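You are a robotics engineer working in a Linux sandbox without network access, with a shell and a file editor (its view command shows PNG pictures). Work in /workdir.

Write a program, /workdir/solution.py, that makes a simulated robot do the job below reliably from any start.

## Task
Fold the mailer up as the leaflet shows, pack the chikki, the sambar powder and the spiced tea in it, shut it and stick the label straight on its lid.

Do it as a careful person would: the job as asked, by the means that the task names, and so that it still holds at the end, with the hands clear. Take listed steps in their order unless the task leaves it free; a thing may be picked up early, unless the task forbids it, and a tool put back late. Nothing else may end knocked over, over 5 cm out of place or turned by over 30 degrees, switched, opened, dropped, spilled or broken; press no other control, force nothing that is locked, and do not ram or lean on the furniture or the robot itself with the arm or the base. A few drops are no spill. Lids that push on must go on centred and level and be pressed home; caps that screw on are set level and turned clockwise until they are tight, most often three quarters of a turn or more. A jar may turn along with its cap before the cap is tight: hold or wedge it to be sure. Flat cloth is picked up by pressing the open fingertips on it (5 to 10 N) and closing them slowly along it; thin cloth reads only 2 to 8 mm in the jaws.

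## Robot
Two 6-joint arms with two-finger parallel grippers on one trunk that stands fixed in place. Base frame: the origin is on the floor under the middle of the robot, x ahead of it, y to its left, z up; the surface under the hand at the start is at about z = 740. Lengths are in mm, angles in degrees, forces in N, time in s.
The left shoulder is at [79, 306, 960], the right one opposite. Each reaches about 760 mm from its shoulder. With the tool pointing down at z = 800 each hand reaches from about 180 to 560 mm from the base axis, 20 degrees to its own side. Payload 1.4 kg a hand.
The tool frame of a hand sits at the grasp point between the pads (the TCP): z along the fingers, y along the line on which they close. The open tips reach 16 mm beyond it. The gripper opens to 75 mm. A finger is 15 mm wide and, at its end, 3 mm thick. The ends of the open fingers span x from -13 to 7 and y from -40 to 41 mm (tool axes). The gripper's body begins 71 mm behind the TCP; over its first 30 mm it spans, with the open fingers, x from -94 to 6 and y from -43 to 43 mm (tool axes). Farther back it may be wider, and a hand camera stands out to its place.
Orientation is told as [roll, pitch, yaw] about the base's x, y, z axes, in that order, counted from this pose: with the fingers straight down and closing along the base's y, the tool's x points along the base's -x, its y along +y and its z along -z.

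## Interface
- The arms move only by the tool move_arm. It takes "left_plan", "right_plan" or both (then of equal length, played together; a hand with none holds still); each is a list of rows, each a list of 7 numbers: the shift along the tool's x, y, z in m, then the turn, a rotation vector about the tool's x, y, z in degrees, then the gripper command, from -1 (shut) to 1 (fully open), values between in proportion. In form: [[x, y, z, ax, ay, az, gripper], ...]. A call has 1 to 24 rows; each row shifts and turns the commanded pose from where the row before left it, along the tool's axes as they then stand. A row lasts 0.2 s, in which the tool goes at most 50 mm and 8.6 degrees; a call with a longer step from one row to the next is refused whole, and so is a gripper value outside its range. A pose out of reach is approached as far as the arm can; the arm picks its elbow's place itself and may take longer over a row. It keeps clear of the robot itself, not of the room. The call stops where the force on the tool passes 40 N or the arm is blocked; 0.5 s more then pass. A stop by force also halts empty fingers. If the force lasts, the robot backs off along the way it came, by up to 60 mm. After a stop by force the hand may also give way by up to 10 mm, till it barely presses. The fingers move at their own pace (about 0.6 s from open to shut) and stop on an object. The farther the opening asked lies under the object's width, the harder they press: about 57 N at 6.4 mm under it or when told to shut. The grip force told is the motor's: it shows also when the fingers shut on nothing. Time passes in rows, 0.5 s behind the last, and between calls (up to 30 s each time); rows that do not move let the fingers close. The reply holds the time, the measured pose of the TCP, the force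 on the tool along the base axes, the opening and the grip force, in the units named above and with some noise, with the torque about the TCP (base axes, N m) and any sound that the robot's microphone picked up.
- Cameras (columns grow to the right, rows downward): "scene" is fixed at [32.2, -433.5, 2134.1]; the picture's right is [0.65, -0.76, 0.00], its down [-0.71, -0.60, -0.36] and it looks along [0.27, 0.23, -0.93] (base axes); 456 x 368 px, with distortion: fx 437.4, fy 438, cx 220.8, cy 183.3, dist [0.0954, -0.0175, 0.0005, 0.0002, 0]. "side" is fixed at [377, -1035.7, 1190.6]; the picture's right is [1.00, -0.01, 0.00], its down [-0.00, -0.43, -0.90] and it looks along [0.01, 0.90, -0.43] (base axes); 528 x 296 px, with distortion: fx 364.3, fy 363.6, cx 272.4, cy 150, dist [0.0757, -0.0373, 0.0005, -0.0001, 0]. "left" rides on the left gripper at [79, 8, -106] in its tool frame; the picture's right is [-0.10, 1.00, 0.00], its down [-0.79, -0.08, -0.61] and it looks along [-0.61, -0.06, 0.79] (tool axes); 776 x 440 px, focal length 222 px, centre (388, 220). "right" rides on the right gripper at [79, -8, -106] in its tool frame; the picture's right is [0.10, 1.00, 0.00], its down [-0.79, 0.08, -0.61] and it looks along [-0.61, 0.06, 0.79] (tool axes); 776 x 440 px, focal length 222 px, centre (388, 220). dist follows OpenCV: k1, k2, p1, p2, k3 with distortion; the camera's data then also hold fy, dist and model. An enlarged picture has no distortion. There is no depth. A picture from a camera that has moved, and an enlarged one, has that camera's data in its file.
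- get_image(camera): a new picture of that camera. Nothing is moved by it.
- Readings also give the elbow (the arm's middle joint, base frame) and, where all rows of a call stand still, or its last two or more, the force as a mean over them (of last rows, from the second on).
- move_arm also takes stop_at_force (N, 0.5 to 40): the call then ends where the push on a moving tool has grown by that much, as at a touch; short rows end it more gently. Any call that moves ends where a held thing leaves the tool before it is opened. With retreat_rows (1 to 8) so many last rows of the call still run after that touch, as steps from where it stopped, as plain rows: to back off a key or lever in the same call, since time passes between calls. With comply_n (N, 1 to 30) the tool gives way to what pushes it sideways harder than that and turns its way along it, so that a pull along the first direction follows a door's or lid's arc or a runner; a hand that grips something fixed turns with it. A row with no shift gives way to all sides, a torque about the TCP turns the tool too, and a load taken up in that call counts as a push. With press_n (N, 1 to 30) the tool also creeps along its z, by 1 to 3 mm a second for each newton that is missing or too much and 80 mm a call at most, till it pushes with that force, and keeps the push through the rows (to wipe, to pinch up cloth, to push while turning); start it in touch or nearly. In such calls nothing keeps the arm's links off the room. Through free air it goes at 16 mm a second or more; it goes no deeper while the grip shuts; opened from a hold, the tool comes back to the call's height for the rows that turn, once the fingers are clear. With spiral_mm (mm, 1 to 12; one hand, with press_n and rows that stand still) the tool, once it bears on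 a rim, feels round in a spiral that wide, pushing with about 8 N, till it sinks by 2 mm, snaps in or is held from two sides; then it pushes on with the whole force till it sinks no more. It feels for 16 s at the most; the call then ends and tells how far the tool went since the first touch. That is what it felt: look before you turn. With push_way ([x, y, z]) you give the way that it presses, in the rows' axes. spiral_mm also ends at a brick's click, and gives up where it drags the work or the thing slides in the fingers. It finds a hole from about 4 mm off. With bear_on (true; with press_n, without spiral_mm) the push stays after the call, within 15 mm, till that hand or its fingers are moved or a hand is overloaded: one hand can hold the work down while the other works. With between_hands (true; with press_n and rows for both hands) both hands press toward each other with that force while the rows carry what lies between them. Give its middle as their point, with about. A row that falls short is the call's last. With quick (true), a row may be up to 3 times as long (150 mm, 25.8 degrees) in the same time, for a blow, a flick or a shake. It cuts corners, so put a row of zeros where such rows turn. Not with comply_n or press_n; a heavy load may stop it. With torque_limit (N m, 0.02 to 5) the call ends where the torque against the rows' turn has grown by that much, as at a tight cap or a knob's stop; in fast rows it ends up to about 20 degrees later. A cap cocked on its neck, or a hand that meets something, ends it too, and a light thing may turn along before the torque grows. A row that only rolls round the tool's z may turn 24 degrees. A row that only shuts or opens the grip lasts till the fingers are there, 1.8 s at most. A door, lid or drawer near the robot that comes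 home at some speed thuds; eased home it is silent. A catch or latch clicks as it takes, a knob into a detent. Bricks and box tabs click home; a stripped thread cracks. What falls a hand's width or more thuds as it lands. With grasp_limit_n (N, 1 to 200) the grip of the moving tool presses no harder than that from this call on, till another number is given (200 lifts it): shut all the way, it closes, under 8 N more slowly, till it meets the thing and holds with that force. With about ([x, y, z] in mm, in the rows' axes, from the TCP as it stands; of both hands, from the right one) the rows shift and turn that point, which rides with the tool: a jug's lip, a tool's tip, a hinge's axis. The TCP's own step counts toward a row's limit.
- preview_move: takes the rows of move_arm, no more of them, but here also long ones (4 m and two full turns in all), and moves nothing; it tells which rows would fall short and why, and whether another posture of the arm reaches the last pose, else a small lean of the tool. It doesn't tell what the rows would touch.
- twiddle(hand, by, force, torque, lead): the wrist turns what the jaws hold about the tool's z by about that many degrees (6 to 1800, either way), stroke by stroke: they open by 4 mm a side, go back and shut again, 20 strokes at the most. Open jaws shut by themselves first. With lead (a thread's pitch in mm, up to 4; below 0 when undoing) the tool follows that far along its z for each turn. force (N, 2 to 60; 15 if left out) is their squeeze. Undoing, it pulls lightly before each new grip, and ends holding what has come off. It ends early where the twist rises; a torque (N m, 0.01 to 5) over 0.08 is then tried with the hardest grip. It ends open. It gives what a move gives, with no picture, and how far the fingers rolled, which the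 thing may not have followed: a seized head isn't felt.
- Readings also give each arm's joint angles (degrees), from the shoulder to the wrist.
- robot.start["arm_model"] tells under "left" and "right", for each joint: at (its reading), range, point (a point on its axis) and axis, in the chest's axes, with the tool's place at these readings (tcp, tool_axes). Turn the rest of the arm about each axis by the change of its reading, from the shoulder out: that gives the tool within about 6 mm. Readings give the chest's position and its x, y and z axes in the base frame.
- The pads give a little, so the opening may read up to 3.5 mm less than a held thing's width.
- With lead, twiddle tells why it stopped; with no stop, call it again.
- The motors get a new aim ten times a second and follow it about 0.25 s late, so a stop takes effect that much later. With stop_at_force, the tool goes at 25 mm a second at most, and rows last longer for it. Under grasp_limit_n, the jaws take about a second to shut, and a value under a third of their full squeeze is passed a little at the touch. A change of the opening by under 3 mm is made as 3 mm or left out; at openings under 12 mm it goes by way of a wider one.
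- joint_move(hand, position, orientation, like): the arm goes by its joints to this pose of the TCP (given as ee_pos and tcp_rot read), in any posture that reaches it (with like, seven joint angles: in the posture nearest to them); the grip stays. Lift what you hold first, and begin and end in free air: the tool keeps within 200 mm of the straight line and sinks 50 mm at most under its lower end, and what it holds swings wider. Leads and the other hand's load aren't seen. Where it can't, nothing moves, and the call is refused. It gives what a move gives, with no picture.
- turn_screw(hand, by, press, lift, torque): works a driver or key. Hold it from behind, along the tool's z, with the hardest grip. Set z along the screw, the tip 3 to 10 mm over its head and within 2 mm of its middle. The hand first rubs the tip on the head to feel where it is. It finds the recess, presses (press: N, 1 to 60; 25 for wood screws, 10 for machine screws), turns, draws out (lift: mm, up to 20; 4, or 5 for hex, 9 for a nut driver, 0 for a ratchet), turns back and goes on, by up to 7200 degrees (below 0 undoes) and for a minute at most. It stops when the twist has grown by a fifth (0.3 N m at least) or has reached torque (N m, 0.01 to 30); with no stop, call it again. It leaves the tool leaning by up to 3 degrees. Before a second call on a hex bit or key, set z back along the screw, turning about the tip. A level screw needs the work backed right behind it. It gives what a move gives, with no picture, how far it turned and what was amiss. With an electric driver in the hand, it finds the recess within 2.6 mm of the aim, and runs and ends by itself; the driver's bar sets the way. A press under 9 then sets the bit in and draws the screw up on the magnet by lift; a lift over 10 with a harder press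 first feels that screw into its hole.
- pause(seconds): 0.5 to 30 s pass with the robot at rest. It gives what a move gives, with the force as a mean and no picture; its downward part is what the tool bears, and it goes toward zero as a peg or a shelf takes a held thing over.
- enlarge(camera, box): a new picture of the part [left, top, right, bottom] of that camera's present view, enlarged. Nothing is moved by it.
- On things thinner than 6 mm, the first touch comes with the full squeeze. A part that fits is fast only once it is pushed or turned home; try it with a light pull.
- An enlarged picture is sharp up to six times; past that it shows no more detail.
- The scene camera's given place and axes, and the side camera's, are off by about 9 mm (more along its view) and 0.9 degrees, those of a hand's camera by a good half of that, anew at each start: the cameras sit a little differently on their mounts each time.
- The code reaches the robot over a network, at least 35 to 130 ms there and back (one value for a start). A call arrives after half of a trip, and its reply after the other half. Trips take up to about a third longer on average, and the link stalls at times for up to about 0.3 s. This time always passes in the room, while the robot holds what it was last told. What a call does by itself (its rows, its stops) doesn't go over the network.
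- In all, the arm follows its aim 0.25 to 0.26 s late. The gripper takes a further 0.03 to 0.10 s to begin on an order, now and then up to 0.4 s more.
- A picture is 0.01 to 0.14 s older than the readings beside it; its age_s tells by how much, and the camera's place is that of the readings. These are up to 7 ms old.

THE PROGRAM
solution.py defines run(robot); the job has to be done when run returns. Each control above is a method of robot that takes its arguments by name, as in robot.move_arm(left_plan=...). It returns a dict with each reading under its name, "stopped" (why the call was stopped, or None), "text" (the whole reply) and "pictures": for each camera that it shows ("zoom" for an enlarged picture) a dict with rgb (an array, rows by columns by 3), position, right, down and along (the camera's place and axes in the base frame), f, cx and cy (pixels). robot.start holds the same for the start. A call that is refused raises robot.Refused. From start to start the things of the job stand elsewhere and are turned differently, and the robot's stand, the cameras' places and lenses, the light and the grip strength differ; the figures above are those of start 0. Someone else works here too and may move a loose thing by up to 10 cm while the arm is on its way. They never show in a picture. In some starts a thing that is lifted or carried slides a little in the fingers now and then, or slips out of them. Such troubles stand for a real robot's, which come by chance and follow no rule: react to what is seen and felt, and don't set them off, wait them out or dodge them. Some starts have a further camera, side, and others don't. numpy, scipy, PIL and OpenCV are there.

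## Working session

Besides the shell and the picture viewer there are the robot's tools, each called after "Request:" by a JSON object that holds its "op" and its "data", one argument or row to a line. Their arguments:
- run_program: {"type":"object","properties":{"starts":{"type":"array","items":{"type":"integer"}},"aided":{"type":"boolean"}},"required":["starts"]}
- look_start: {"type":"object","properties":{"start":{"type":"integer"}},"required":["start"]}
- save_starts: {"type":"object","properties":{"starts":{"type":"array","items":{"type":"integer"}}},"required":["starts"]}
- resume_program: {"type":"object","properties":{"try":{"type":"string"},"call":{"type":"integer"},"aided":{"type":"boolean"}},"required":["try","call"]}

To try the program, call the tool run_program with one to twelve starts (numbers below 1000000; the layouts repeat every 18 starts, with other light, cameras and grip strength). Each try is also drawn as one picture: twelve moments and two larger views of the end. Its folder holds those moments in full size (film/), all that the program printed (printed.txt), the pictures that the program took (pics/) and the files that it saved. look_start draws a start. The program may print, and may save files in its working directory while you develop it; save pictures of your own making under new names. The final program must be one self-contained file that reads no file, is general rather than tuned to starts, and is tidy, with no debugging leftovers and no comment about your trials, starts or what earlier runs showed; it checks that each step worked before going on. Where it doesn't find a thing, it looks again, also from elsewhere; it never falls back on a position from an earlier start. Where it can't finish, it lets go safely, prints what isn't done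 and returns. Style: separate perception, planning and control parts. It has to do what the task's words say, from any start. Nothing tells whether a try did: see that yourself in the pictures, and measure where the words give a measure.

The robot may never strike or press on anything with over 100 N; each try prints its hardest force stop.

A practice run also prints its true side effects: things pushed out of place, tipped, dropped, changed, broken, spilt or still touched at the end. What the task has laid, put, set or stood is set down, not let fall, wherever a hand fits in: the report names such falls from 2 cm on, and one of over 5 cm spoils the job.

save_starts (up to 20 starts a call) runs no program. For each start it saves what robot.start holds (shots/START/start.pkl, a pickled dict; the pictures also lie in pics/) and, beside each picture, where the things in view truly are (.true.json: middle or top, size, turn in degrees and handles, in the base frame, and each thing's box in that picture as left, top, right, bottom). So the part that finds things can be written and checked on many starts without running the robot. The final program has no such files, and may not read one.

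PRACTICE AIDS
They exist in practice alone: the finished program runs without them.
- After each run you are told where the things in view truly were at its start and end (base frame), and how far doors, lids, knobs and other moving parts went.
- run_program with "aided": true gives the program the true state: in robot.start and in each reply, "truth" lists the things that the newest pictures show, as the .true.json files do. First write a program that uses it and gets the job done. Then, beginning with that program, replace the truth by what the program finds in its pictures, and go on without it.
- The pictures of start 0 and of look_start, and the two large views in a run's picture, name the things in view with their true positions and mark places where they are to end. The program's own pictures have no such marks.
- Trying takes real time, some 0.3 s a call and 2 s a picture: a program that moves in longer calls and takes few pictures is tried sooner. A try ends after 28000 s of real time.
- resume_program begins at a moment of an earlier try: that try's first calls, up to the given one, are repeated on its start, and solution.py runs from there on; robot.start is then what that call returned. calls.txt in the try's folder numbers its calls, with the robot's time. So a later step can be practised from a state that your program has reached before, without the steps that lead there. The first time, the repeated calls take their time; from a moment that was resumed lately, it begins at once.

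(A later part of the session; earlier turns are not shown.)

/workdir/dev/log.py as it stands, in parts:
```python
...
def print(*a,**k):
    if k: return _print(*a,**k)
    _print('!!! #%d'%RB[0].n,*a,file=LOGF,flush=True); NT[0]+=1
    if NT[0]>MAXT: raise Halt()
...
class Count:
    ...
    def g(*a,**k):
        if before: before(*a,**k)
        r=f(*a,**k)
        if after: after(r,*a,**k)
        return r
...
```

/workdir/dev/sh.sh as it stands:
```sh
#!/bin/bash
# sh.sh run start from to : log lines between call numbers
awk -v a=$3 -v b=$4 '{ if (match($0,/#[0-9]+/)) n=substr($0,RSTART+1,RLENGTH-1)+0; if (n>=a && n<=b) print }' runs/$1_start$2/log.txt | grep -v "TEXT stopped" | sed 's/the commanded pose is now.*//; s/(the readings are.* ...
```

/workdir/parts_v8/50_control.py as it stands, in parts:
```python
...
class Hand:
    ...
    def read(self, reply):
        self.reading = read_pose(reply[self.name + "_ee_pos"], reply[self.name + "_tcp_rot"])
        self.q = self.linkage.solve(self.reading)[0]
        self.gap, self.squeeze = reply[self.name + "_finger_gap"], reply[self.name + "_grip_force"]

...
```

View /workdir/viz/a.png

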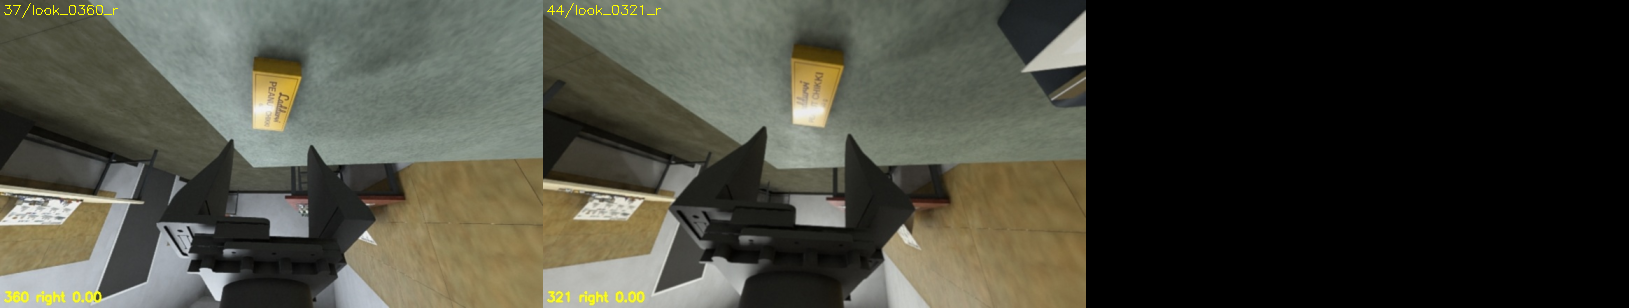

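```bash
cd /workdir && W=170 dev/sh.sh 093 43 126 160 | head -60; ls runs/093_start43/look_01[3-6]*
```

```text
 #126 look R True q0.79/279 d [-1.9 -2. -0.1] E(376 26 -82) T(368 31 -81 t4) base=5/0 back=5/5
 -> E(376 26 -82) T(368 31 -81 t4) base=5/0 front=85/88 back=5/5 fe+=-16/-15 i+=14/14 fe-=-14/-15 i-=16/18
== #126 t237 cpu23 start_panel back
 choose Lever R 1.17 (1,112,0) 
 #128 look R True q0.85/242 d [-0.5 0.3 0.3] E(376 26 -82) T(368 31 -81 t4) 
 #129 go R [112. 60. 13.] e [0.3 -0.6 -0.7] trim [-0.2 0.4 0.] F [2.8 -8.8 0.5] g66.5 
 #130 go R [112. 73.2 2.4] e [-0.9 -1.3 -2.9] trim [-0.2 0.4 0.] F [0.3 -2.7 19.8] g66.2 
 #131 go R [112. 68.7 2.6] e [-2.5 -2.5 -2.4] trim [-0.2 0.4 0.] F [-0.9 5.3 18.8] g59.0 
#132 STOP move_arm ['right_plan'] stopped in row 18 (right hand): the arm was blocked; 
 #132 go R [112. 60. 3.] e [-0.1 4.6 3.5] trim [0. 0. 0.] F [-0.7 1.8 1.3] g55.8 back=33 be+=45 lid=-2
 #134 go R [112. 60. 3.] e [-1.3 3.7 -0.7] trim [0. 0. 0.] F [-0.1 1.4 5.8] g65.5 back=13 be+=31
 #135 go R [112. 60. 63.] e [0.6 -3.8 -8.2] trim [0. 0. 0.] F [4.3 -8.7 -0.7] g66.0 o+=-6 be+=24
 #136 look R False q0.06/262 d [0. 0. 0.] E(376 26 -82) T(369 36 -84 t25) base=11/0 back=11/13 be+=0/24
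== #136 t261 cpu26 free_finger R 
 #137 go R [112. 60. 6.] e [0.7 -4.6 2.2] trim [0. 0. 0.] F [-0.4 0.3 4.5] g66.0 o+=3 back=3 be+=31
 choose Press L 0.84 ([-40. 15. 3.],t0>-180,c-40) 
 park R
 #140 go L [-40. 15. 11.] e [-2.6 -1.2 -3.8] trim [2. 0.9 3.] F [1.3 2.1 0.9] g0.0 o+=5 back=5 be+=36 lid=10
 #141 go L [-40. 15. 3.] e [-2.6 1.2 -3.6] trim [2. 0.9 3.] F [1. 0.5 11.6] g0.0 
 #142 go R [112. 60. 63.] e [6.9 -17.8 0.1] trim [0. 0. 0.] F [3.8 -10.1 0.9] g67.2 o-=5 back=9 be+=61 lid=5
 #143 go L [-40. 15. 48.] e [1.8 4.2 -0.8] trim [2. 0.9 3.] F [1.6 2.5 -1.7] g0.0 
 -> E(376 26 -82) T(321 -93 -88 t13) base=11/0 front=85/88 back=11/9 lid=0/5 fe+=-16/-15 be+=0/61 o+=0/4 i+=15/14 fe-=-14/-15 o-=0/5 i-=16/18
 park R
 #145 look R False q0.01/353 d [0. 0. 0.] E(376 26 -82) T(329 -90 -86 t11) base=11/0 back=11/9 be+=0/61
!!! #145 starting the back wall: the mailer isn't where it was
 park L
 park R
 #148 look L False q0.04/369 d [0. 0. 0.] E(376 26 -82) T(329 -90 -86 t11) back=11/9 be+=0/61
 #149 look R True q0.38/356 d [-33.7 56.1 0.9] E(341 -11 -85) T(329 -90 -86 t11) front=96/84 back=29/9 lid=13/4 fe+=-2/-16 be+=-6/61 o+=20/6 i+=26/14 fe-=-7/-15 be-=-13/1
 #153 look L True q0.65/357 d [-76.6 36.8 -4.5] E(285 -88 -86) T(329 -90 -86 t11) front=77/84 back=18/9 be+=-12/61 be-=-15/1
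 #153 look R True q0.85/408 d [-10.3 -24.2 -9.1] E(294 -96 -87) T(329 -90 -86 t11) back=17/9 be+=-34/61
 recovered E(294 -96 -87) T(329 -90 -86 t11) front=79/84 back=17/9 lid=-2/4 fe+=-15/-16 be+=-34/61 o+=8/6 i+=16/14 fe-=-17/-15 i-=14/18
== #153 t312 cpu40 fold_back
 place (390 20 -80)
== #153 t312 cpu41 pick_up spiced tea 
 carry R 1.30 (0,0,180,25,0,(298 80 -108)) 1.6w+ 3.5J4 2.9i+ 2.9J4
 #155 look R True q0.72/164 d [4.3 -33. -10.3] E(316 -97 -85) T(329 -90 -86 t11) be+=-34/61
 find False spiced tea (398 -300 180) spiced T(396 -296 751 y1 t0)
 sharpen False (398 -300 180) spiced T(396 -296 751 y1 t0)
== #155 t319 cpu43 seek_carton spiced tea
 find False spiced tea (398 -300 180) spiced T(396 -296 751 y1 t0)
 find False spiced tea (398 -300 180) spiced T(396 -296 751 y1 t0)
 find False spiced tea (398 -300 180) spiced T(396 -296 751 y1 t0)
 find False spiced tea (398 -300 180) spiced T(396 -296 751 y1 t0)
runs/093_start43/look_0136_r.jpg
runs/093_start43/look_0145_r.jpg
runs/093_start43/look_0148_l.jpg
runs/093_start43/look_0149_r.jpg
runs/093_start43/look_0153_l.jpg
runs/093_start43/look_0153_r.jpg
runs/093_start43/look_0155_r.jpg
```

```bash
cd /workdir && W=170 dev/sh.sh 093 43 100 126 | head -40; python3 dev/mont.py viz/a.png 0.8 runs/093_start43/look_0128_r.jpg runs/093_start43/look_0136_r.jpg runs/093_start43/look_0145_r.jpg runs/093_start43/look_0153_r.jpg; sed -n '/^class Lever/,/^class PushOver/p' parts/44_manoeuvres.py
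```

```text
 #100 go R [15. -46.6 44.5] e [-7.3 9.6 4.3] trim [5.4 -8. -3.4] F [-0.6 -6.5 0.1] g25.2 front=111
 #101 go R [15. -36.6 40.3] e [-4.4 6.2 2.1] trim [8. -11.7 -4.7] F [-2.3 -3.9 2.8] g25.0 front=122 back=0
 #102 go R [15. -29.7 35.3] e [2.4 6.7 -0.5] trim [6.6 -15.7 -4.3] F [0.3 -7.9 3.4] g25.0 front=134
 #103 go R [15. -24.9 30.3] e [2.6 4.1 1.9] trim [5. -16. -5.5] F [1.8 -6.6 7.] g25.0 front=139 fe-=-7 fe+=-7
 #104 go R [15. -21.7 25.9] e [3. 3.6 2.2] trim [3.2 -16. -6.8] F [0.2 -6. 12.8] g25.0 front=144 fe-=-20 fe+=-20
 #105 go R [15. -21.7 25.9] e [2.7 4.5 0.6] trim [1.6 -16. -7.1] F [1.8 -6.1 12.1] g25.0 front=147 fe-=-28 fe+=-28
 #106 go R [15. -21.7 25.9] e [2.7 4.8 -0.1] trim [-0. -16. -7.] F [1.3 -5.2 13.7] g25.0 fe-=-30 fe+=-30
 #108 go R [15. -60.3 46.3] e [1.6 -0.5 -0.] trim [0. 0. 0.] F [-0.5 1.3 -0.2] g34.0 front=88 fe-=-16 fe+=-16
 #109 go R [4.6 -67.8 95.4] e [0.2 -0.5 2.4] trim [0. 0. 0.] F [-1.5 2.4 -1.9] g43.0 
 #110 look R True q0.85/166 d [-0.2 -0.4 -0.] E(373 28 -82) T(367 32 -81 t0) front=88/88
 -> E(373 28 -82) T(367 32 -81 t0) front=88/88 fe+=-10/-15 i+=13/14 fe-=-14/-15 i-=16/18
== #110 t201 cpu21 start_panel back
 choose Lever R 1.30 (1,112,0) 
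 #111 go L [-75.2 84.8 38.6] e [0.4 -1.8 -1.7] trim [1.7 -0.1 -2.2] F [0.7 0.3 -0.9] g74.5 
 #113 look R True q0.84/230 d [-0.6 -2.6 -0.7] E(374 28 -82) T(367 32 -81 t0) 
 #114 go R [112. 60. 13.] e [1.4 -4.9 -3.9] trim [-1. 3.4 0.] F [-0.1 -0.1 0.3] g65.8 
 #115 go R [112. 73.2 2.4] e [-2.8 3. -1.] trim [-1. 3.4 0.] F [-1.5 -0.8 20.5] g65.2 
 #116 go R [112. 68.7 2.6] e [-4.5 4.8 -2.4] trim [-1. 3.4 0.] F [-1.4 4.7 19.1] g46.5 
 #117 go R [112. 60. 7.] e [-0.9 5.5 -0.8] trim [-1. 3.4 0.] F [-3.8 8.9 -0.2] g66.2 
 #118 go R [112. 60. 13.] e [-0.4 2.5 -3.2] trim [-0.7 1.7 0.] F [-0.1 1.9 -0.9] g66.5 
 #119 go R [112. 73.2 2.6] e [-0.9 -0.3 -3.4] trim [-0.7 1.7 0.] F [-1.6 4.8 22.8] g66.2 t+=0
 #120 go R [112. 68.7 2.7] e [-0.7 -0.7 -3.5] trim [-0.7 1.7 0.] F [-1. 5.7 20.7] g59.8 
#121 STOP move_arm ['right_plan'] stopped in row 18 (right hand): the arm was blocked (hand on something outside); 
 #121 go R [112. 60. 3.] e [1.4 2.3 0.8] trim [0. 0. 0.] F [-0.9 0.8 0.5] g45.5 back=5
 #123 go R [112. 60. 3.] e [1.3 -1. -1.4] trim [0. 0. 0.] F [1.3 0. 6.6] g55.0 
 #124 go R [112. 60. 63.] e [1.9 -10.6 -10.8] trim [0. 0. 0.] F [3.7 -8.2 -0.5] g55.5 
 #126 look R True q0.79/279 d [-1.9 -2. -0.1] E(376 26 -82) T(368 31 -81 t4) base=5/0 back=5/5
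 -> E(376 26 -82) T(368 31 -81 t4) base=5/0 front=85/88 back=5/5 fe+=-16/-15 i+=14/14 fe-=-14/-15 i-=16/18
== #126 t237 cpu23 start_panel back
 choose Lever R 1.17 (1,112,0) 
class Lever(Manoeuvre):
    """Starts a flat panel: one fingertip pins its crease, the other squeezes its edge, and the hand tips over."""

    touched = ["table"] + NAMES
    # how far from the middle line, the panel's width there, how far to tip, the pull toward the crease, seconds held
    PLANS = {"inner": ((0,), 61.4, 40, 6, 2), "front": ((50, 78), 62.3, 38, 7, 2), "back": ((112,), 61, 45, 7, 4)}

    def __init__(self, hand, angles, name):
        super().__init__(hand, angles)
        self.name, self.panel = name, PANELS[name]
        self.spots, width, self.top, self.pull, self.hold = self.PLANS.get(name) or self.PLANS[name[0]]
        self.inset, self.span = 1 if name == "back" else 2, width - 3
        self.rest = -2.4  # the tilt with one fingertip on the card and the other barely on the table

    def variants(self):
        return itertools.product(SIDES, self.spots, (0, -15, 15))

    def cost(self):
        return abs(self.variant[2]) / 30 + (self.variant[1] - self.spots[0]) / 200

    def aim(self, tilt, width, gap, force=0, up=0, pinning=1.0, pull=0):
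        """width: between the fingertips; pinning: the share of the force that is shifted to the one on the crease."""
        panel, (flip, spot, lean) = self.panel, self.variant
        upright = rot(panel.out * lean) @ tool_axes(-EZ, -panel.out * flip)
        corner = -7.5 * np.sign(upright[2, 0]) * bool(lean)
        pin = panel.crease + EX * self.side * spot + panel.out * self.inset + EZ * (CARD / 2 + up)
        pin += panel.axis * (upright[:, 0] @ panel.axis) * corner
        aim = Aim(pin, rot(panel.axis * (tilt + self.rest)) @ upright, gap, (corner, flip * width / 2, 16),
                  -EZ * force - panel.out * pull)
        return aim.on_point((corner, flip * width / 2 * pinning, 16))

    def stages(self):
        return [(self.aim(tilt, self.span, self.span), {self.name: tilt}) for tilt in (0, self.top)]


class PushOver(Manoeuvre):
```

View /workdir/viz/a.png

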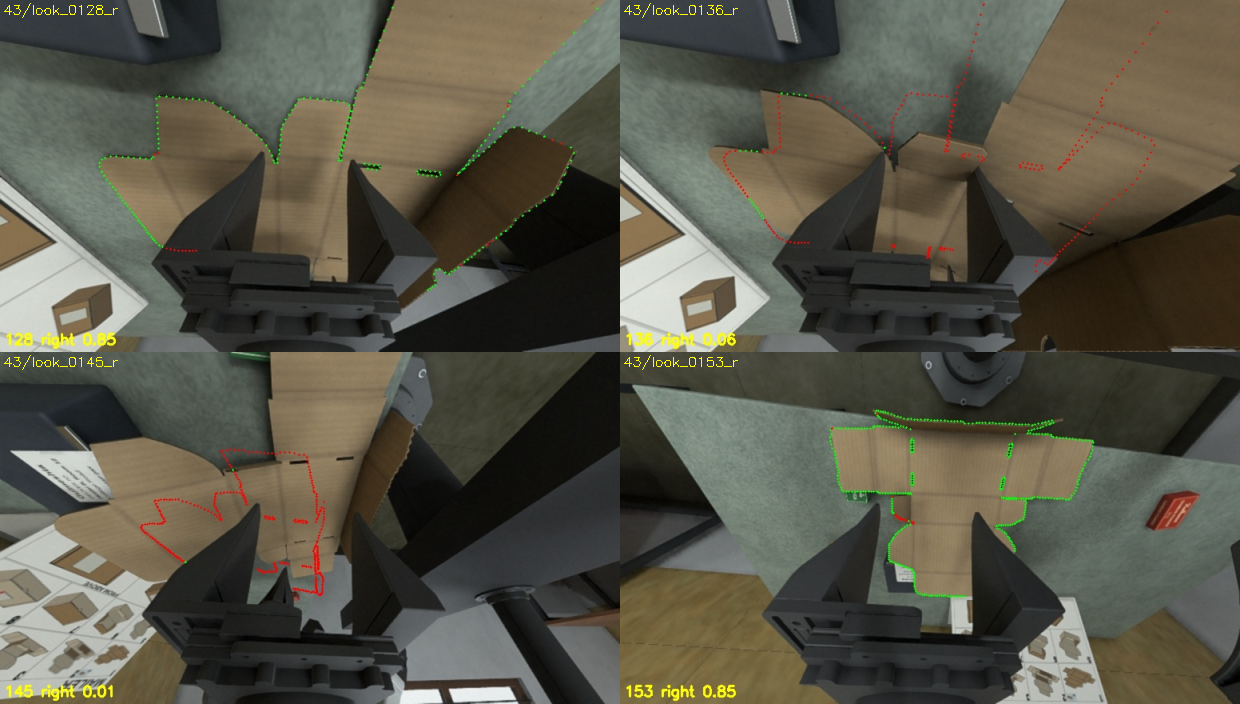

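```bash
cd /workdir && grep -n "start_panel back" runs/093_start36/log.txt; W=165 dev/sh.sh 093 36 150 229 | cut -c1-165 | tail -75
```

```text
93:== #86 t157 cpu16 start_panel back
107:== #98 t186 cpu17 start_panel back
131:== #119 t235 cpu24 start_panel back
 #161 go R [112. 60. 3.] e [-2.7 -7.2 -6.] trim [0. 0. 0.] F [-3. 5.4 18.2] g56.1 back=45
 #163 go R [112. 60. 3.] e [-1.4 5.1 1.7] trim [0. 0. 0.] F [-1.2 1.4 4.6] g66.3 back=18
 #164 go R [112. 60. 63.] e [0.2 -0.8 -1.3] trim [0. 0. 0.] F [3.4 -6. -0.7] g66.7 o+=5
 #165 look R True q0.69/260 d [-0.5 1.3 0.2] E(365 -10 -91) T(380 -9 -91 t19) base=19/0 back=18/19
 -> E(365 -10 -91) T(380 -9 -91 t19) base=19/0 front=85/89 back=18/19 fe+=-22/-20 be+=27/29 o+=7/5 i+=19/18 fe-=-18/-20 be-=10/10 w-=9/9 o-=4/4 i-=17/17
== #165 t331 cpu32 fold_back
 choose LiftBack L 0.56 (10,20,24) 0.9reach 2.4i- 1.1i- 1.9i- 0.7i- 1.7i- 0.9i- 0.6J4
 choose Straddle R 0.75 22 
 #167 look R True q0.78/258 d [1.7 0.2 0.1] E(365 -9 -91) T(380 -9 -91 t19) 
 #168 go R [1.2 -45. 43.] e [1.2 -3.9 -2.2] trim [0. 0. 0.] F [0.2 -0.8 1.9] g74.6 
 #169 go R [-15. -52. 3.] e [6.8 -3.4 0.1] trim [0. 0. 0.] F [0. -1.6 7.3] g74.2 
 #170 go R [-15. -59. 3.] e [3. 0.9 -0.7] trim [0. 0. 0.] F [-2.1 2.3 18.8] g2.0/57 
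 #172 look L True q0.79/169 d [2.2 -8.5 -0.] E(371 -6 -91) T(381 -6 -92 t0) 
 #173 go L [-145.1 171. 41.1] e [-0.2 4.8 1.4] trim [0.2 -3.9 -1.1] F [0.8 -9.6 2.] g32.3 w-=7 lid=-1
 #174 go L [-101.7 163.7 38.9] e [-1.8 -7.1 -9.] trim [1.6 1.8 6.1] F [-0.3 8.3 -1.] g32.3 w-=10
 #175 go L [-101.7 162.4 43.4] e [2.7 0.2 1.5] trim [1.6 1.8 6.1] F [-0.4 -2.8 -0.7] g2.0/57 back=16 w-=34
 #175 grip 2.0
 #176 go L [-101.7 137. 82.] e [3.8 -0.1 9.6] trim [1.6 1.8 6.1] F [-0.6 7.6 -0.3] g2.0/57 front=96 back=30 lid=-4
 #177 look R True q0.62/94 d [5.8 0.9 -5.1] E(365 -6 -92) T(380 -6 -92 t8) front=85/96 back=38/30
 #178 go L [-101.7 92.6 108.2] e [3.5 5.5 17.6] trim [1.6 -1.9 9.7] F [1.1 11.4 -0.7] g2.0/57 front=100 back=53
 #179 look R False q0.06/94 d [0. 0. 0.] E(365 -6 -92) T(379 -6 -92 t11) 
 #181 go L [-101.7 139. 80.] e [0.4 1.1 9.3] trim [0.5 -4.3 3.8] F [0.9 -4.5 -0.2] g2.0/57 front=96 back=31
 #182 look R True q0.62/95 d [-1.6 3. -0.5] E(361 -6 -91) T(379 -5 -91 t7) front=88/96
 #183 go L [-101.7 147.3 70.] e [-2.3 -0.2 -2.3] trim [0. 0. 0.] F [0. -0.6 0.3] g14.2/0 front=91 w-=22 lid=1
 #184 go L [-101.7 147.3 70.] e [-0.5 -0.7 -1.] trim [0. 0. 0.] F [-0.2 -2.5 -0.3] g2.0/57 back=28 w-=35
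 #184 grip 2.0
 #185 go L [-101.7 82.1 110.8] e [0.7 5.2 3.6] trim [0. 0. 0.] F [-0.1 7.9 0.9] g2.0/57 front=95 back=64 lid=-6
 #186 look R True q0.53/88 d [-1.8 1.4 -0.3] E(359 -8 -91) T(378 -5 -91 t7) 
 #187 go L [-101.7 39.6 110.5] e [-0.5 -2.7 8.2] trim [0. -13. 1.8] F [1. 11. 1.] g2.0/58 o-=2 back=94 lid=-18
 #188 look R True q0.57/55 d [0.6 1.6 -0.1] E(357 -7 -91) T(377 -4 -91 t7) 
 #190 go L [-101.7 110.6 100.9] e [-3. -1.3 -1.6] trim [0. -5.4 -0.4] F [-0.3 -1.8 0.6] g2.0/57 front=91 back=60 lid=-10
 #191 look R True q0.61/96 d [-2.6 1.7 4.3] E(360 -5 -90) T(377 -4 -90 t2) 
 #192 go L [-101.7 116.1 97.8] e [-2.4 0.7 -1.3] trim [0. 0. 0.] F [-0.5 -1.3 -0.1] g14.2/0 back=55 w-=23 lid=-6
 #193 go L [-101.7 116.1 97.8] e [-0.9 -0.1 -1.1] trim [0. 0. 0.] F [-1.1 -1.6 -0.3] g2.0/57 w-=35
 #193 grip 2.0
 #194 go L [-102.6 57.9 111.4] e [0.2 1.4 -3.1] trim [0. 0. 0.] F [-0.5 8.6 -0.2] g2.0/57 back=91 w-=30 lid=-21
 #195 look R True q0.62/74 d [-2.2 1. 1.] E(361 -5 -90) T(376 -3 -90 t0) 
 #196 go L [-102.6 27. 103.8] e [0.2 9.7 7.7] trim [0. -5.5 -1.] F [0.8 8.1 3.1] g2.0/57 back=96 lid=-13
 #197 look R True q0.72/64 d [1. 0.4 -2.] E(359 -7 -90) T(375 -3 -89 t3) 
#198 STOP move_arm ['left_plan'] stopped in row 4 (left hand): the arm was blocked; 
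 #199 go L [-102.6 5.9 92.2] e [-3.1 25.7 21.3] trim [0. -0. -0.] F [1.1 1.4 1.8] g2.0/57 front=95 back=91 w-=33 lid=6
 #201 go L [-105. 95.4 103.2] e [-2.2 8.4 -6.] trim [0. 0. 0.] F [-1.8 -3.5 6.6] g2.0/57 o+=4 front=91 back=67 w-=-1 lid=-7
 #202 go L [-150.7 107.1 119.8] e [6. -5.4 -31.5] trim [0. 0. 0.] F [0.9 2.9 -2.3] g34.0 back=49 w-=12
 #204 look L True q0.61/154 d [3.6 -2.6 -1.4] E(361 -4 -90) T(372 -3 -90 t0) 
 -> E(361 -4 -90) T(372 -3 -90 t0) front=86/91 back=52/47 lid=-12/-7 fe+=-21/-20 be+=23/29 o+=4/4 i+=19/18 fe-=-20/-20 be-=9/9 w-=17/12 o-=3/3 i-=15/17
== #204 t396 cpu40 fold_back
 choose LiftBack L 0.80 (10,24) 
 #206 look L True q0.52/168 d [2.2 3.2 1.8] E(359 -3 -90) T(372 -3 -90 t0) lid=-10/-1 w+=10/1
 #207 go L [-145.1 139.7 89.] e [0.7 -4.3 -2.1] trim [-0.6 3.5 1.6] F [-0.6 -2.8 0.5] g31.0 back=47 lid=-1
 #208 go L [-101.7 133.7 84.3] e [-0.4 0.6 -1.4] trim [-0.2 3. 2.7] F [-0.4 1.4 0.5] g31.0 
 #209 go L [-101.7 131.8 86.7] e [0.8 1.5 0.3] trim [-0.2 3. 2.7] F [-0.6 2.6 -1.5] g2.0/57 back=44 w-=34 lid=-6
 #209 grip 2.0
 #210 go L [-101.7 82.1 110.8] e [3.6 -0.8 0.9] trim [-0.2 3. 2.7] F [1. 8.2 -1.8] g2.0/57 back=77 lid=-16
 #211 look R True q0.62/90 d [-2.2 3.2 1.5] E(358 -4 -90) T(372 -2 -89 t1) w+=10/1
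 #212 go L [-101.7 39.6 110.5] e [2.2 0.1 4.2] trim [-0.2 0.2 3.1] F [3.2 9.5 0.8] g2.0/58 front=94 back=95
 #213 look R True q0.64/60 d [0.7 0.2 -0.9] E(357 -3 -90) T(371 -2 -89 t3) w+=10/1
 #215 go L [-101.7 110.6 100.9] e [-0.5 -0.4 -0.9] trim [-0.1 -2.5 0.1] F [0.4 -1.5 0.1] g2.0/57 front=92 back=60 lid=-9
 #216 look R True q0.61/94 d [1.3 1.2 1.3] E(357 -2 -89) T(371 -2 -89 t0) w+=10/1
 #217 go L [-101.7 118.6 96.2] e [-0.7 0.8 -1.4] trim [0. 0. 0.] F [-0.6 -1.7 -0.9] g14.2/0 back=56 w-=19 lid=-3
 #218 go L [-101.7 118.6 96.2] e [1.2 0.6 -0.7] trim [0. 0. 0.] F [-0.1 -1.6 -0.2] g2.0/57 back=54 w-=35
 #218 grip 2.0
 #219 go L [-102.6 57.9 111.4] e [3.8 2.4 -0.1] trim [0. 0. 0.] F [1.2 6.1 -0.1] g2.0/57 back=90 w-=29 lid=-19
 #220 look R True q0.63/70 d [-1.1 -0. 0.7] E(358 -2 -89) T(371 -1 -89 t0) w+=10/1
 #221 go L [-102.6 27. 103.8] e [3.3 10.4 9.6] trim [0. -7.1 -1.3] F [1.5 8.4 4.4] g2.0/57 back=96 lid=-12
 #222 look R True q0.63/61 d [0.7 -0.3 -0.7] E(357 -2 -89) T(370 -1 -89 t2) w+=10/1
#223 STOP move_arm ['left_plan'] stopped in row 4 (left hand): the arm was blocked; 
 #224 go L [-102.6 5.9 92.2] e [2.1 26.8 24.3] trim [0. -0. -0.] F [1.1 2.1 0.6] g2.0/57 front=94 back=92 w-=32 lid=6
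 #226 go L [-105. 95.4 103.2] e [3.2 9.3 -1.] trim [0. 0. 0.] F [-0.1 -2.9 8.3] g2.0/57 front=91 back=68 w-=-1 lid=-8
 #227 go L [-150.7 107.1 119.8] e [5.9 -4.1 -29.4] trim [0. 0. 0.] F [2.5 -4.2 -0.3] g34.0 back=50 w-=12
 #229 look L True q0.61/159 d [0.2 10.8 -2.6] E(353 -4 -88) T(370 -1 -89 t0) back=69/50 lid=-40/-8 w+=10/1 w-=-1/12
 find False spiced tea (363 -464 -25) spiced T(372 -466 751 y155 t0)
 -> E(353 -4 -88) T(370 -1 -89 t0) front=91/91 back=69/50 lid=-40/-8 fe+=-19/-20 be+=24/29 w+=10/1 o+=1/3 i+=21/18 fe-=-17/-20 be-=8/9 w-=-1/12 o-=3/3 i-=15/17
GUARD E(353 -4 -88) T(370 -1 -89 t0) front=91/91 back=69/50 lid=-40/-8 fe+=-19/-20 be+=24/29 w+=10/1 o+=1/3 i+=21/18 fe-=-17/-20 be-=8/9 w-=-1/12 o-=3/3 i-=15/17
HALT
END #229 t438 cpu45 E(353 -4 -88) T(370 -1 -89 t0) front=91/91 back=69/50 lid=-40/-8 fe+=-19/-20 be+=24/29 w+=10/1 o+=1/3 i+=21/18 fe-=-17/-20 be-=8/9 w-=-1/12 o-=3/
```

```bash
cd /workdir && W=140 dev/sh.sh 093 36 86 161 | grep -v "look\|park\|pick_up\|carry" | cut -c1-140 | head -64
```

```text
 -> E(385 -28 -85) T(398 -28 -85 t0) front=88/89 fe+=-10/-20 i+=13/14 fe-=-18/-20 i-=16/17
== #86 t157 cpu16 start_panel back
 choose Lever R 1.30 (1,112,0) 
 #87 go L [-76.2 84.2 38.8] e [-0.1 -2.3 1.1] trim [0.6 -0.8 2.1] F [4. 5.8 -3.] g74.9 
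 #90 go R [112. 60. 13.] e [-1. -0.8 -0.7] trim [0.7 0.6 0.] F [-0.7 0.3 1.5] g65.7 
 #91 go R [112. 73.2 2.4] e [-1.2 -2.4 -4.1] trim [0.7 0.6 0.] F [0.8 -3.3 19.] g65.7 t+=0
 #92 go R [112. 68.7 2.6] e [-4.1 -2.5 -4.] trim [0.7 0.6 0.] F [-0.9 3.2 17.9] g60.4 
#93 STOP move_arm ['right_plan'] stopped in row 18 (right hand): the arm was blocked (hand on something outside); 
 #93 go R [112. 60. 3.] e [-3.8 0.5 -0.1] trim [0. 0. 0.] F [-0.3 1.1 1.] g45.9 back=6
 #95 go R [112. 60. 3.] e [-2.5 -2.9 -2.6] trim [0. 0. 0.] F [1. -3.2 8.8] g55.1 
 #96 go R [112. 60. 63.] e [0.4 -10.8 -11.] trim [0. 0. 0.] F [1.7 -6.6 0.5] g55.4 
 -> E(385 -29 -85) T(396 -28 -86 t6) base=7/0 front=86/89 back=6/6 fe+=-21/-20 i+=14/14 fe-=-18/-20 i-=16/17
== #98 t186 cpu17 start_panel back
 choose Lever R 1.09 (1,112,0) 
 #101 go R [112. 60. 13.] e [-0.3 -1.6 -2.1] trim [0.2 1.1 0.] F [-1.8 6.5 -0.5] g66.3 
 #102 go R [112. 73.2 2.4] e [0.1 -2.6 -3.6] trim [0.2 1.1 0.] F [-0.9 -0.1 20.3] g66.0 
 #103 go R [112. 68.7 2.6] e [-2.1 -2.1 -3.4] trim [0.2 1.1 0.] F [-0.4 3.6 18.4] g60.1 
#104 STOP move_arm ['right_plan'] stopped in row 18 (right hand): the arm was blocked; 
 #104 go R [112. 60. 3.] e [-0.3 3.8 1.9] trim [0. 0. 0.] F [0.8 2.1 0.8] g55.8 be+=48 back=35 lid=-2
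 #106 go R [112. 60. 3.] e [-2.5 2.4 -2.3] trim [0. 0. 0.] F [-0.2 3.7 6.4] g65.7 be+=30 back=14
 #107 go R [112. 60. 63.] e [-1.2 -4.5 -11.1] trim [0. 0. 0.] F [3.2 -6.8 -0.7] g66.0 o+=-5 be+=24 w-=2
== #109 t211 cpu20 free_finger R 
 #110 go R [112. 60. 6.] e [-3. 4.7 1.8] trim [0. 0. 0.] F [-0.5 0. 1.1] g66.0 o+=2 be+=30 back=6
 choose Press L 0.83 ([-40. 15. 3.],t0>-180,c-40) 
 #113 go L [-40. 15. 11.] e [-2.5 -0.1 -3.1] trim [2. 0.1 2.5] F [0.1 0.7 1.9] g0.0 o+=-5 be+=26 back=11 lid=1
 #114 go L [-40. 15. 3.] e [-1.5 1. -3.8] trim [2. 0.1 2.5] F [1.2 2.7 10.8] g0.0 
 #115 go R [112. 60. 63.] e [87.3 -33.7 33.2] trim [0. 0. 0.] F [13.4 -3.1 5.1] g65.7 o+=29 be+=55 o-=18 be-=30 back=-9 w-=23
 #116 go L [-40. 15. 48.] e [-2.5 0.8 -48.6] trim [2. 0.1 2.5] F [-0.6 1.5 9.] g0.0 
 -> E(385 -29 -85) T(358 -141 -82 t24) base=11/0 front=86/89 back=11/-9 fe+=-21/-20 be+=0/55 o+=0/29 i+=15/14 fe-=-18/-20 be-=0/29 w-=0/23 o
 -> E(305 -151 -92) T(318 -151 -92 t0) front=85/89 back=1/-9 fe+=-21/-20 be+=0/28 o+=0/9 i+=15/14 fe-=-18/-20 be-=5/10 w-=1/9 o-=2/4 i-=17/1
== #119 t235 cpu24 start_panel back
 place (365 -10 -90)
 sharpen True (372 284 -105) sambar T(386 283 751 y-107 t0)
 #124 go L [-436.2 54.5 34.2] e [-1.6 -2.3 -1.5] trim [1.3 1.8 1.2] F [0.5 0.2 1.3] g74.9 o+=9 be+=28 o-=4 be-=10 back=0 w-=9
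 #125 go L [-436.2 54.5 6.2] e [0.4 -0.6 -0.] trim [1.1 2.1 1.2] F [-1.1 -0.7 1.2] g74.9 
 #126 go L [-436.2 54.5 6.2] e [-0.1 -0.9 -1.] trim [1.1 2.1 1.2] F [-0.2 -1. -0.4] g47.9 
 #126 grip 47.9
 #127 go L [-436.2 54.5 66.2] e [1.1 1.4 0.6] trim [1.1 2.1 1.2] F [-1. -0.2 -2.5] g47.9 
 -> sambar T(388 282 813 y-107 t0) chikki T(466 -539 749 y-163 t0) spiced T(400 -350 751 y-130 t0)
== #127 t254 cpu26 set_down
 #129 go L [-554.7 63.1 35.2] e [0.3 -3. -3.2] trim [-0.2 2.4 2.5] F [0.9 -3.6 0.9] g47.9 
 #130 go L [-554.7 63.1 7.2] e [0.3 0. -0.1] trim [-0.2 2.4 2.5] F [-0.1 -0.2 0.] g47.9 
 #131 go L [-554.7 63.1 25.2] e [-1.3 3.4 1.9] trim [-0.2 2.4 2.5] F [-0.5 0.8 -1.5] g53.8 
 #132 go L [-554.7 63.1 107.2] e [-1.4 1.5 2.7] trim [-0.2 2.4 2.5] F [-0.3 1.8 -2.1] g53.8 
 -> sambar T(399 402 751 y16 t0) chikki T(466 -539 749 y-163 t0) spiced T(400 -350 751 y-130 t0)
 find True sambar powder (385 404 17) sambar T(399 402 751 y16 t0)
 sharpen True (389 -350 51) spiced T(400 -350 751 y-130 t0)
 #136 go R [195. 89.3 34.1] e [0.3 -1.6 -1.4] trim [-0.2 1.3 1.2] F [-0. 0.1 1.9] g74.6 
 #137 go R [195. 89.3 6.1] e [-0. -1.3 4.8] trim [-0.2 1.9 -1.2] F [0.6 -1. 4.5] g74.6 i+=24 t+=2 o+=2
 #138 go R [195. 89.3 6.1] e [0.4 -0.9 -1.5] trim [-0.2 1.9 -1.2] F [-0.8 -0.9 0.9] g48.2 i+=18 t+=1 o+=8
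 #138 grip 48.2
 #139 go R [195. 89.3 66.1] e [1.2 3.2 -0.8] trim [-0.2 1.9 -1.2] F [0.3 5.7 -0.9] g48.2 o+=11
 -> sambar T(399 402 751 y16 t0) chikki T(466 -539 749 y-163 t0) spiced T(405 -350 811 y-125 t1)
== #139 t275 cpu29 set_down
 #141 go R [310.1 63.5 35.2] e [-1.9 -1.1 -1.2] trim [1.5 0.9 0.9] F [1. 2.9 -1.] g48.2 
 #142 go R [310.1 63.5 7.2] e [0.6 -0.9 -0.2] trim [1.5 0.9 0.9] F [-0.2 0.6 1.4] g48.2 
 #143 go R [310.1 63.5 25.2] e [2.9 0.9 1.2] trim [1.5 0.9 0.9] F [0.2 0.1 -0.4] g54.5 
 #144 go R [310.1 63.5 107.2] e [3.1 2. 1.] trim [1.5 0.9 0.9] F [2.1 4.3 -0.6] g54.5 
 -> sambar T(399 402 751 y16 t0) chikki T(466 -539 749 y-163 t0) spiced T(372 -466 751 y155 t0)
 find True spiced tea (363 -464 -25) spiced T(372 -466 751 y155 t0)
== #145 t286 cpu30 drag Straddle 
 choose Straddle R 0.75 22 
 #149 go R [1.2 -45. 43.] e [1.4 -1.8 -1.4] trim [0. 0. 0.] F [0.8 0.2 1.7] g74.9 
 #150 go R [-15. -52. 3.] e [5.2 -4.9 -0.5] trim [0. 0. 0.] F [1.7 -1.9 7.9] g74.9 
```

```bash
cd /workdir && python3 - <<'E'
import re,glob
for f in sorted(glob.glob('runs/09[123]_start*/log.txt')):
    t=open(f).read()
    for m in re.finditer(r'== #(\d+) t\d+ cpu\d+ start_panel back\n(.*?)(?=\n== )',t,re.S):
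        b=m.group(2); ch=re.search(r'choose Lever (\w) (\S+) (\S+)',b)
        sq=re.findall(r'go \w \[ *-?112\. +68\.\d.*?e \[(.*?)\].*?g([\d.]+)',b)
        tip=re.search(r'go \w \[ *-?112\. +60\. +3\. *\] e \[(.*?)\].*?F \[(.*?)\] g([\d.]+)\S* ?(.*)',b)
        end=re.search(r'-> (E\S+ \S+ \S+).*?(back=\S+)',b); be=re.findall(r'be[+-]=-?\d+/(-?\d+)',b[b.rfind('->'):]) if '->' in b else ''
        print(f[5:16],m.group(1),ch and ch.group(1),ch and ch.group(3),' '.join('%s:%s'%(','.join(e.split()[1:]),g) for e,g in sq),'|',tip and ('B' if 'blocked' in b else 'L' if 'left the' in b else '-',tip.group(3),tip.group(4)),end and end.groups(),be)
E
```

```text
092_start19 98 L (-1,112,0) 3.5,-4.:48.0 -1.,-4.6:59.7 | ('-', '55.8', 'o-=2 be-=11 back=44') ('E(373 -17 -81)', 'back=18/18') []
092_start21 104 R (-1,112,0) -2.1,-4.:54.8 | ('L', '44.6', 't+=0') None 
092_start21 118 L (-1,112,0) -0.2,-0.4:57.8 | ('-', '55.8', 'be-=10 back=43') ('E(353 1 -80)', 'back=17/18') []
092_start24 111 L (1,112,0) -3.3,-3.7:61.9 -4.1,-4.7:59.8 | ('B', '55.6', 'back=44 be-=11') ('E(370 81 -91)', 'back=20/19') []
092_start25 116 R (1,112,0) 6.6,-2.5:43.5 0.8,-2.8:51.0 -2.1,-3.5:58.0 | ('B', '46.2', '') None []
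092_start25 136 R (1,112,0) 3.2,-2.2:44.5 -1.6,-2.7:57.8 | ('B', '55.4', 'back=30 be+=33 lid=-2') None 
092_start26 76 L (-1,112,0) -1.2,-3.:60.1 | ('-', '44.3', 'back=4') ('E(384 -21 -71)', 'back=4/4') []
092_start26 88 L (-1,112,0) -2.,-2.3:58.0 | ('-', '55.8', 'be-=8 back=45') ('E(385 -21 -71)', 'back=18/19') []
092_start27 123 L (-1,112,0) -1.,-1.1:59.3 | ('-', '56.0', 'back=43 be-=8') ('E(349 109 -77)', 'back=19/18') []
092_start29 109 R (1,112,0) -2.5,-4.9:61.8 -0.6,-5.5:55.8 | ('L', '45.8', 'back=6') None 
092_start29 126 L (-1,112,0) 0.2,-4.7:57.5 | ('-', '55.8', 'back=49 be-=4') ('E(365 57 -89)', 'back=19/20') []
092_start30 125 L (-1,112,0) 3.8,-1.3:47.0 -1.5,-1.9:59.5 | ('-', '55.4', 'be-=12 back=42') ('E(353 80 -75)', 'back=17/18') []
092_start32 177 L (-1,112,15)  | None ('E(319 44 -49)', 'back=14/15') []
092_start33 98 L (-1,112,0) -0.9,-3.6:58.8 | ('-', '55.8', 'back=44 be-=7') ('E(398 10 -85)', 'back=17/18') []
092_start34 97 L (-1,112,0) 3.6,-5.3:46.3 3.1,-5.7:46.5 -1.,-6.6:57.7 | ('-', '42.2', '') None []
092_start34 117 L (-1,112,0) -0.6,-4.8:57.2 | ('-', '43.9', '') None []
092_start34 127 L (-1,112,0) -1.2,-4.6:58.9 | ('-', '55.4', 'back=40 be-=17') ('E(350 4 -86)', 'back=18/17') ['5']
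092_start35 113 L (-1,112,0) 1.2,-3.1:57.8 | ('-', '55.8', 'back=43 be-=9') ('E(354 126 -85)', 'back=18/18') []
093_start36 86 R (1,112,0) -2.5,-4.:60.4 | ('B', '45.9', 'back=6') ('E(385 -29 -85)', 'back=6/6') []
093_start36 98 R (1,112,0) -2.1,-3.4:60.1 | ('B', '55.8', 'be+=48 back=35 lid=-2') None 
093_start36 119 None None  | None None 
093_start37 112 R (1,112,0) -1.4,-2.5:55.9 | ('L', '45.1', 'back=5') None 
093_start37 125 R (1,112,0) -1.7,-2.7:60.3 | ('B', '55.9', 'back=48 be+=5') ('E(374 -20 -80)', 'back=20/21') []
093_start38 125 L (-1,112,0) -0.7,-4.3:58.9 | ('-', '55.7', 'back=42 be-=11') ('E(342 -38 -78)', 'back=17/18') []
093_start40 98 L (-1,112,0) 2.5,-0.7:50.8 -0.1,-1.3:54.4 | ('-', '43.2', '') None []
093_start40 114 L (-1,112,0) -0.9,-0.4:56.8 | ('-', '55.8', 'be-=7 back=43') ('E(388 80 -73)', 'back=18/18') []
093_start41 109 L (-1,112,0) -0.9,-3.:59.4 | ('-', '55.7', 'back=42 be-=12') ('E(381 41 -76)', 'back=17/17') []
093_start42 99 L (1,112,0) -3.1,-4.6:59.5 | ('B', '54.0', 'i+=14 back=12') ('E(366 81 -92)', 'back=13/13') []
093_start43 110 R (1,112,0) 4.8,-2.4:46.5 -0.7,-3.5:59.8 | ('B', '45.5', 'back=5') ('E(376 26 -82)', 'back=5/5') []
093_start43 126 R (1,112,0) -2.5,-2.4:59.0 | ('B', '55.8', 'back=33 be+=45 lid=-2') None 
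093_start44 76 L (-1,112,0) -0.7,-3.4:58.2 | ('-', '55.9', 'be-=8 back=44') ('E(384 -23 -71)', 'back=17/18') []
093_start46 87 R (1,112,0) -1.9,-2.5:58.0 | ('B', '46.4', 'back=6') ('E(384 2 -81)', 'back=6/6') []
093_start46 99 R (1,112,0) -1.4,-2.:58.0 | ('B', '55.8', 'be+=40 back=35 lid=-2') None 
093_start49 101 L (1,112,0) -5.,-2.4:61.4 -4.3,-2.9:57.4 | ('B', '46.2', '') None []
093_start49 118 L (1,112,0) -4.8,-1.9:60.8 | ('B', '53.8', 'back=19 be-=3') ('E(438 127 -94)', 'back=15/14') []
093_start50 138 None None  | None None 
093_start53 103 L (-1,112,0) -1.4,-2.5:61.0 -1.3,-2.9:59.6 | ('-', '55.9', 'back=44 be-=10') ('E(361 111 -79)', 'back=18/19') []
```

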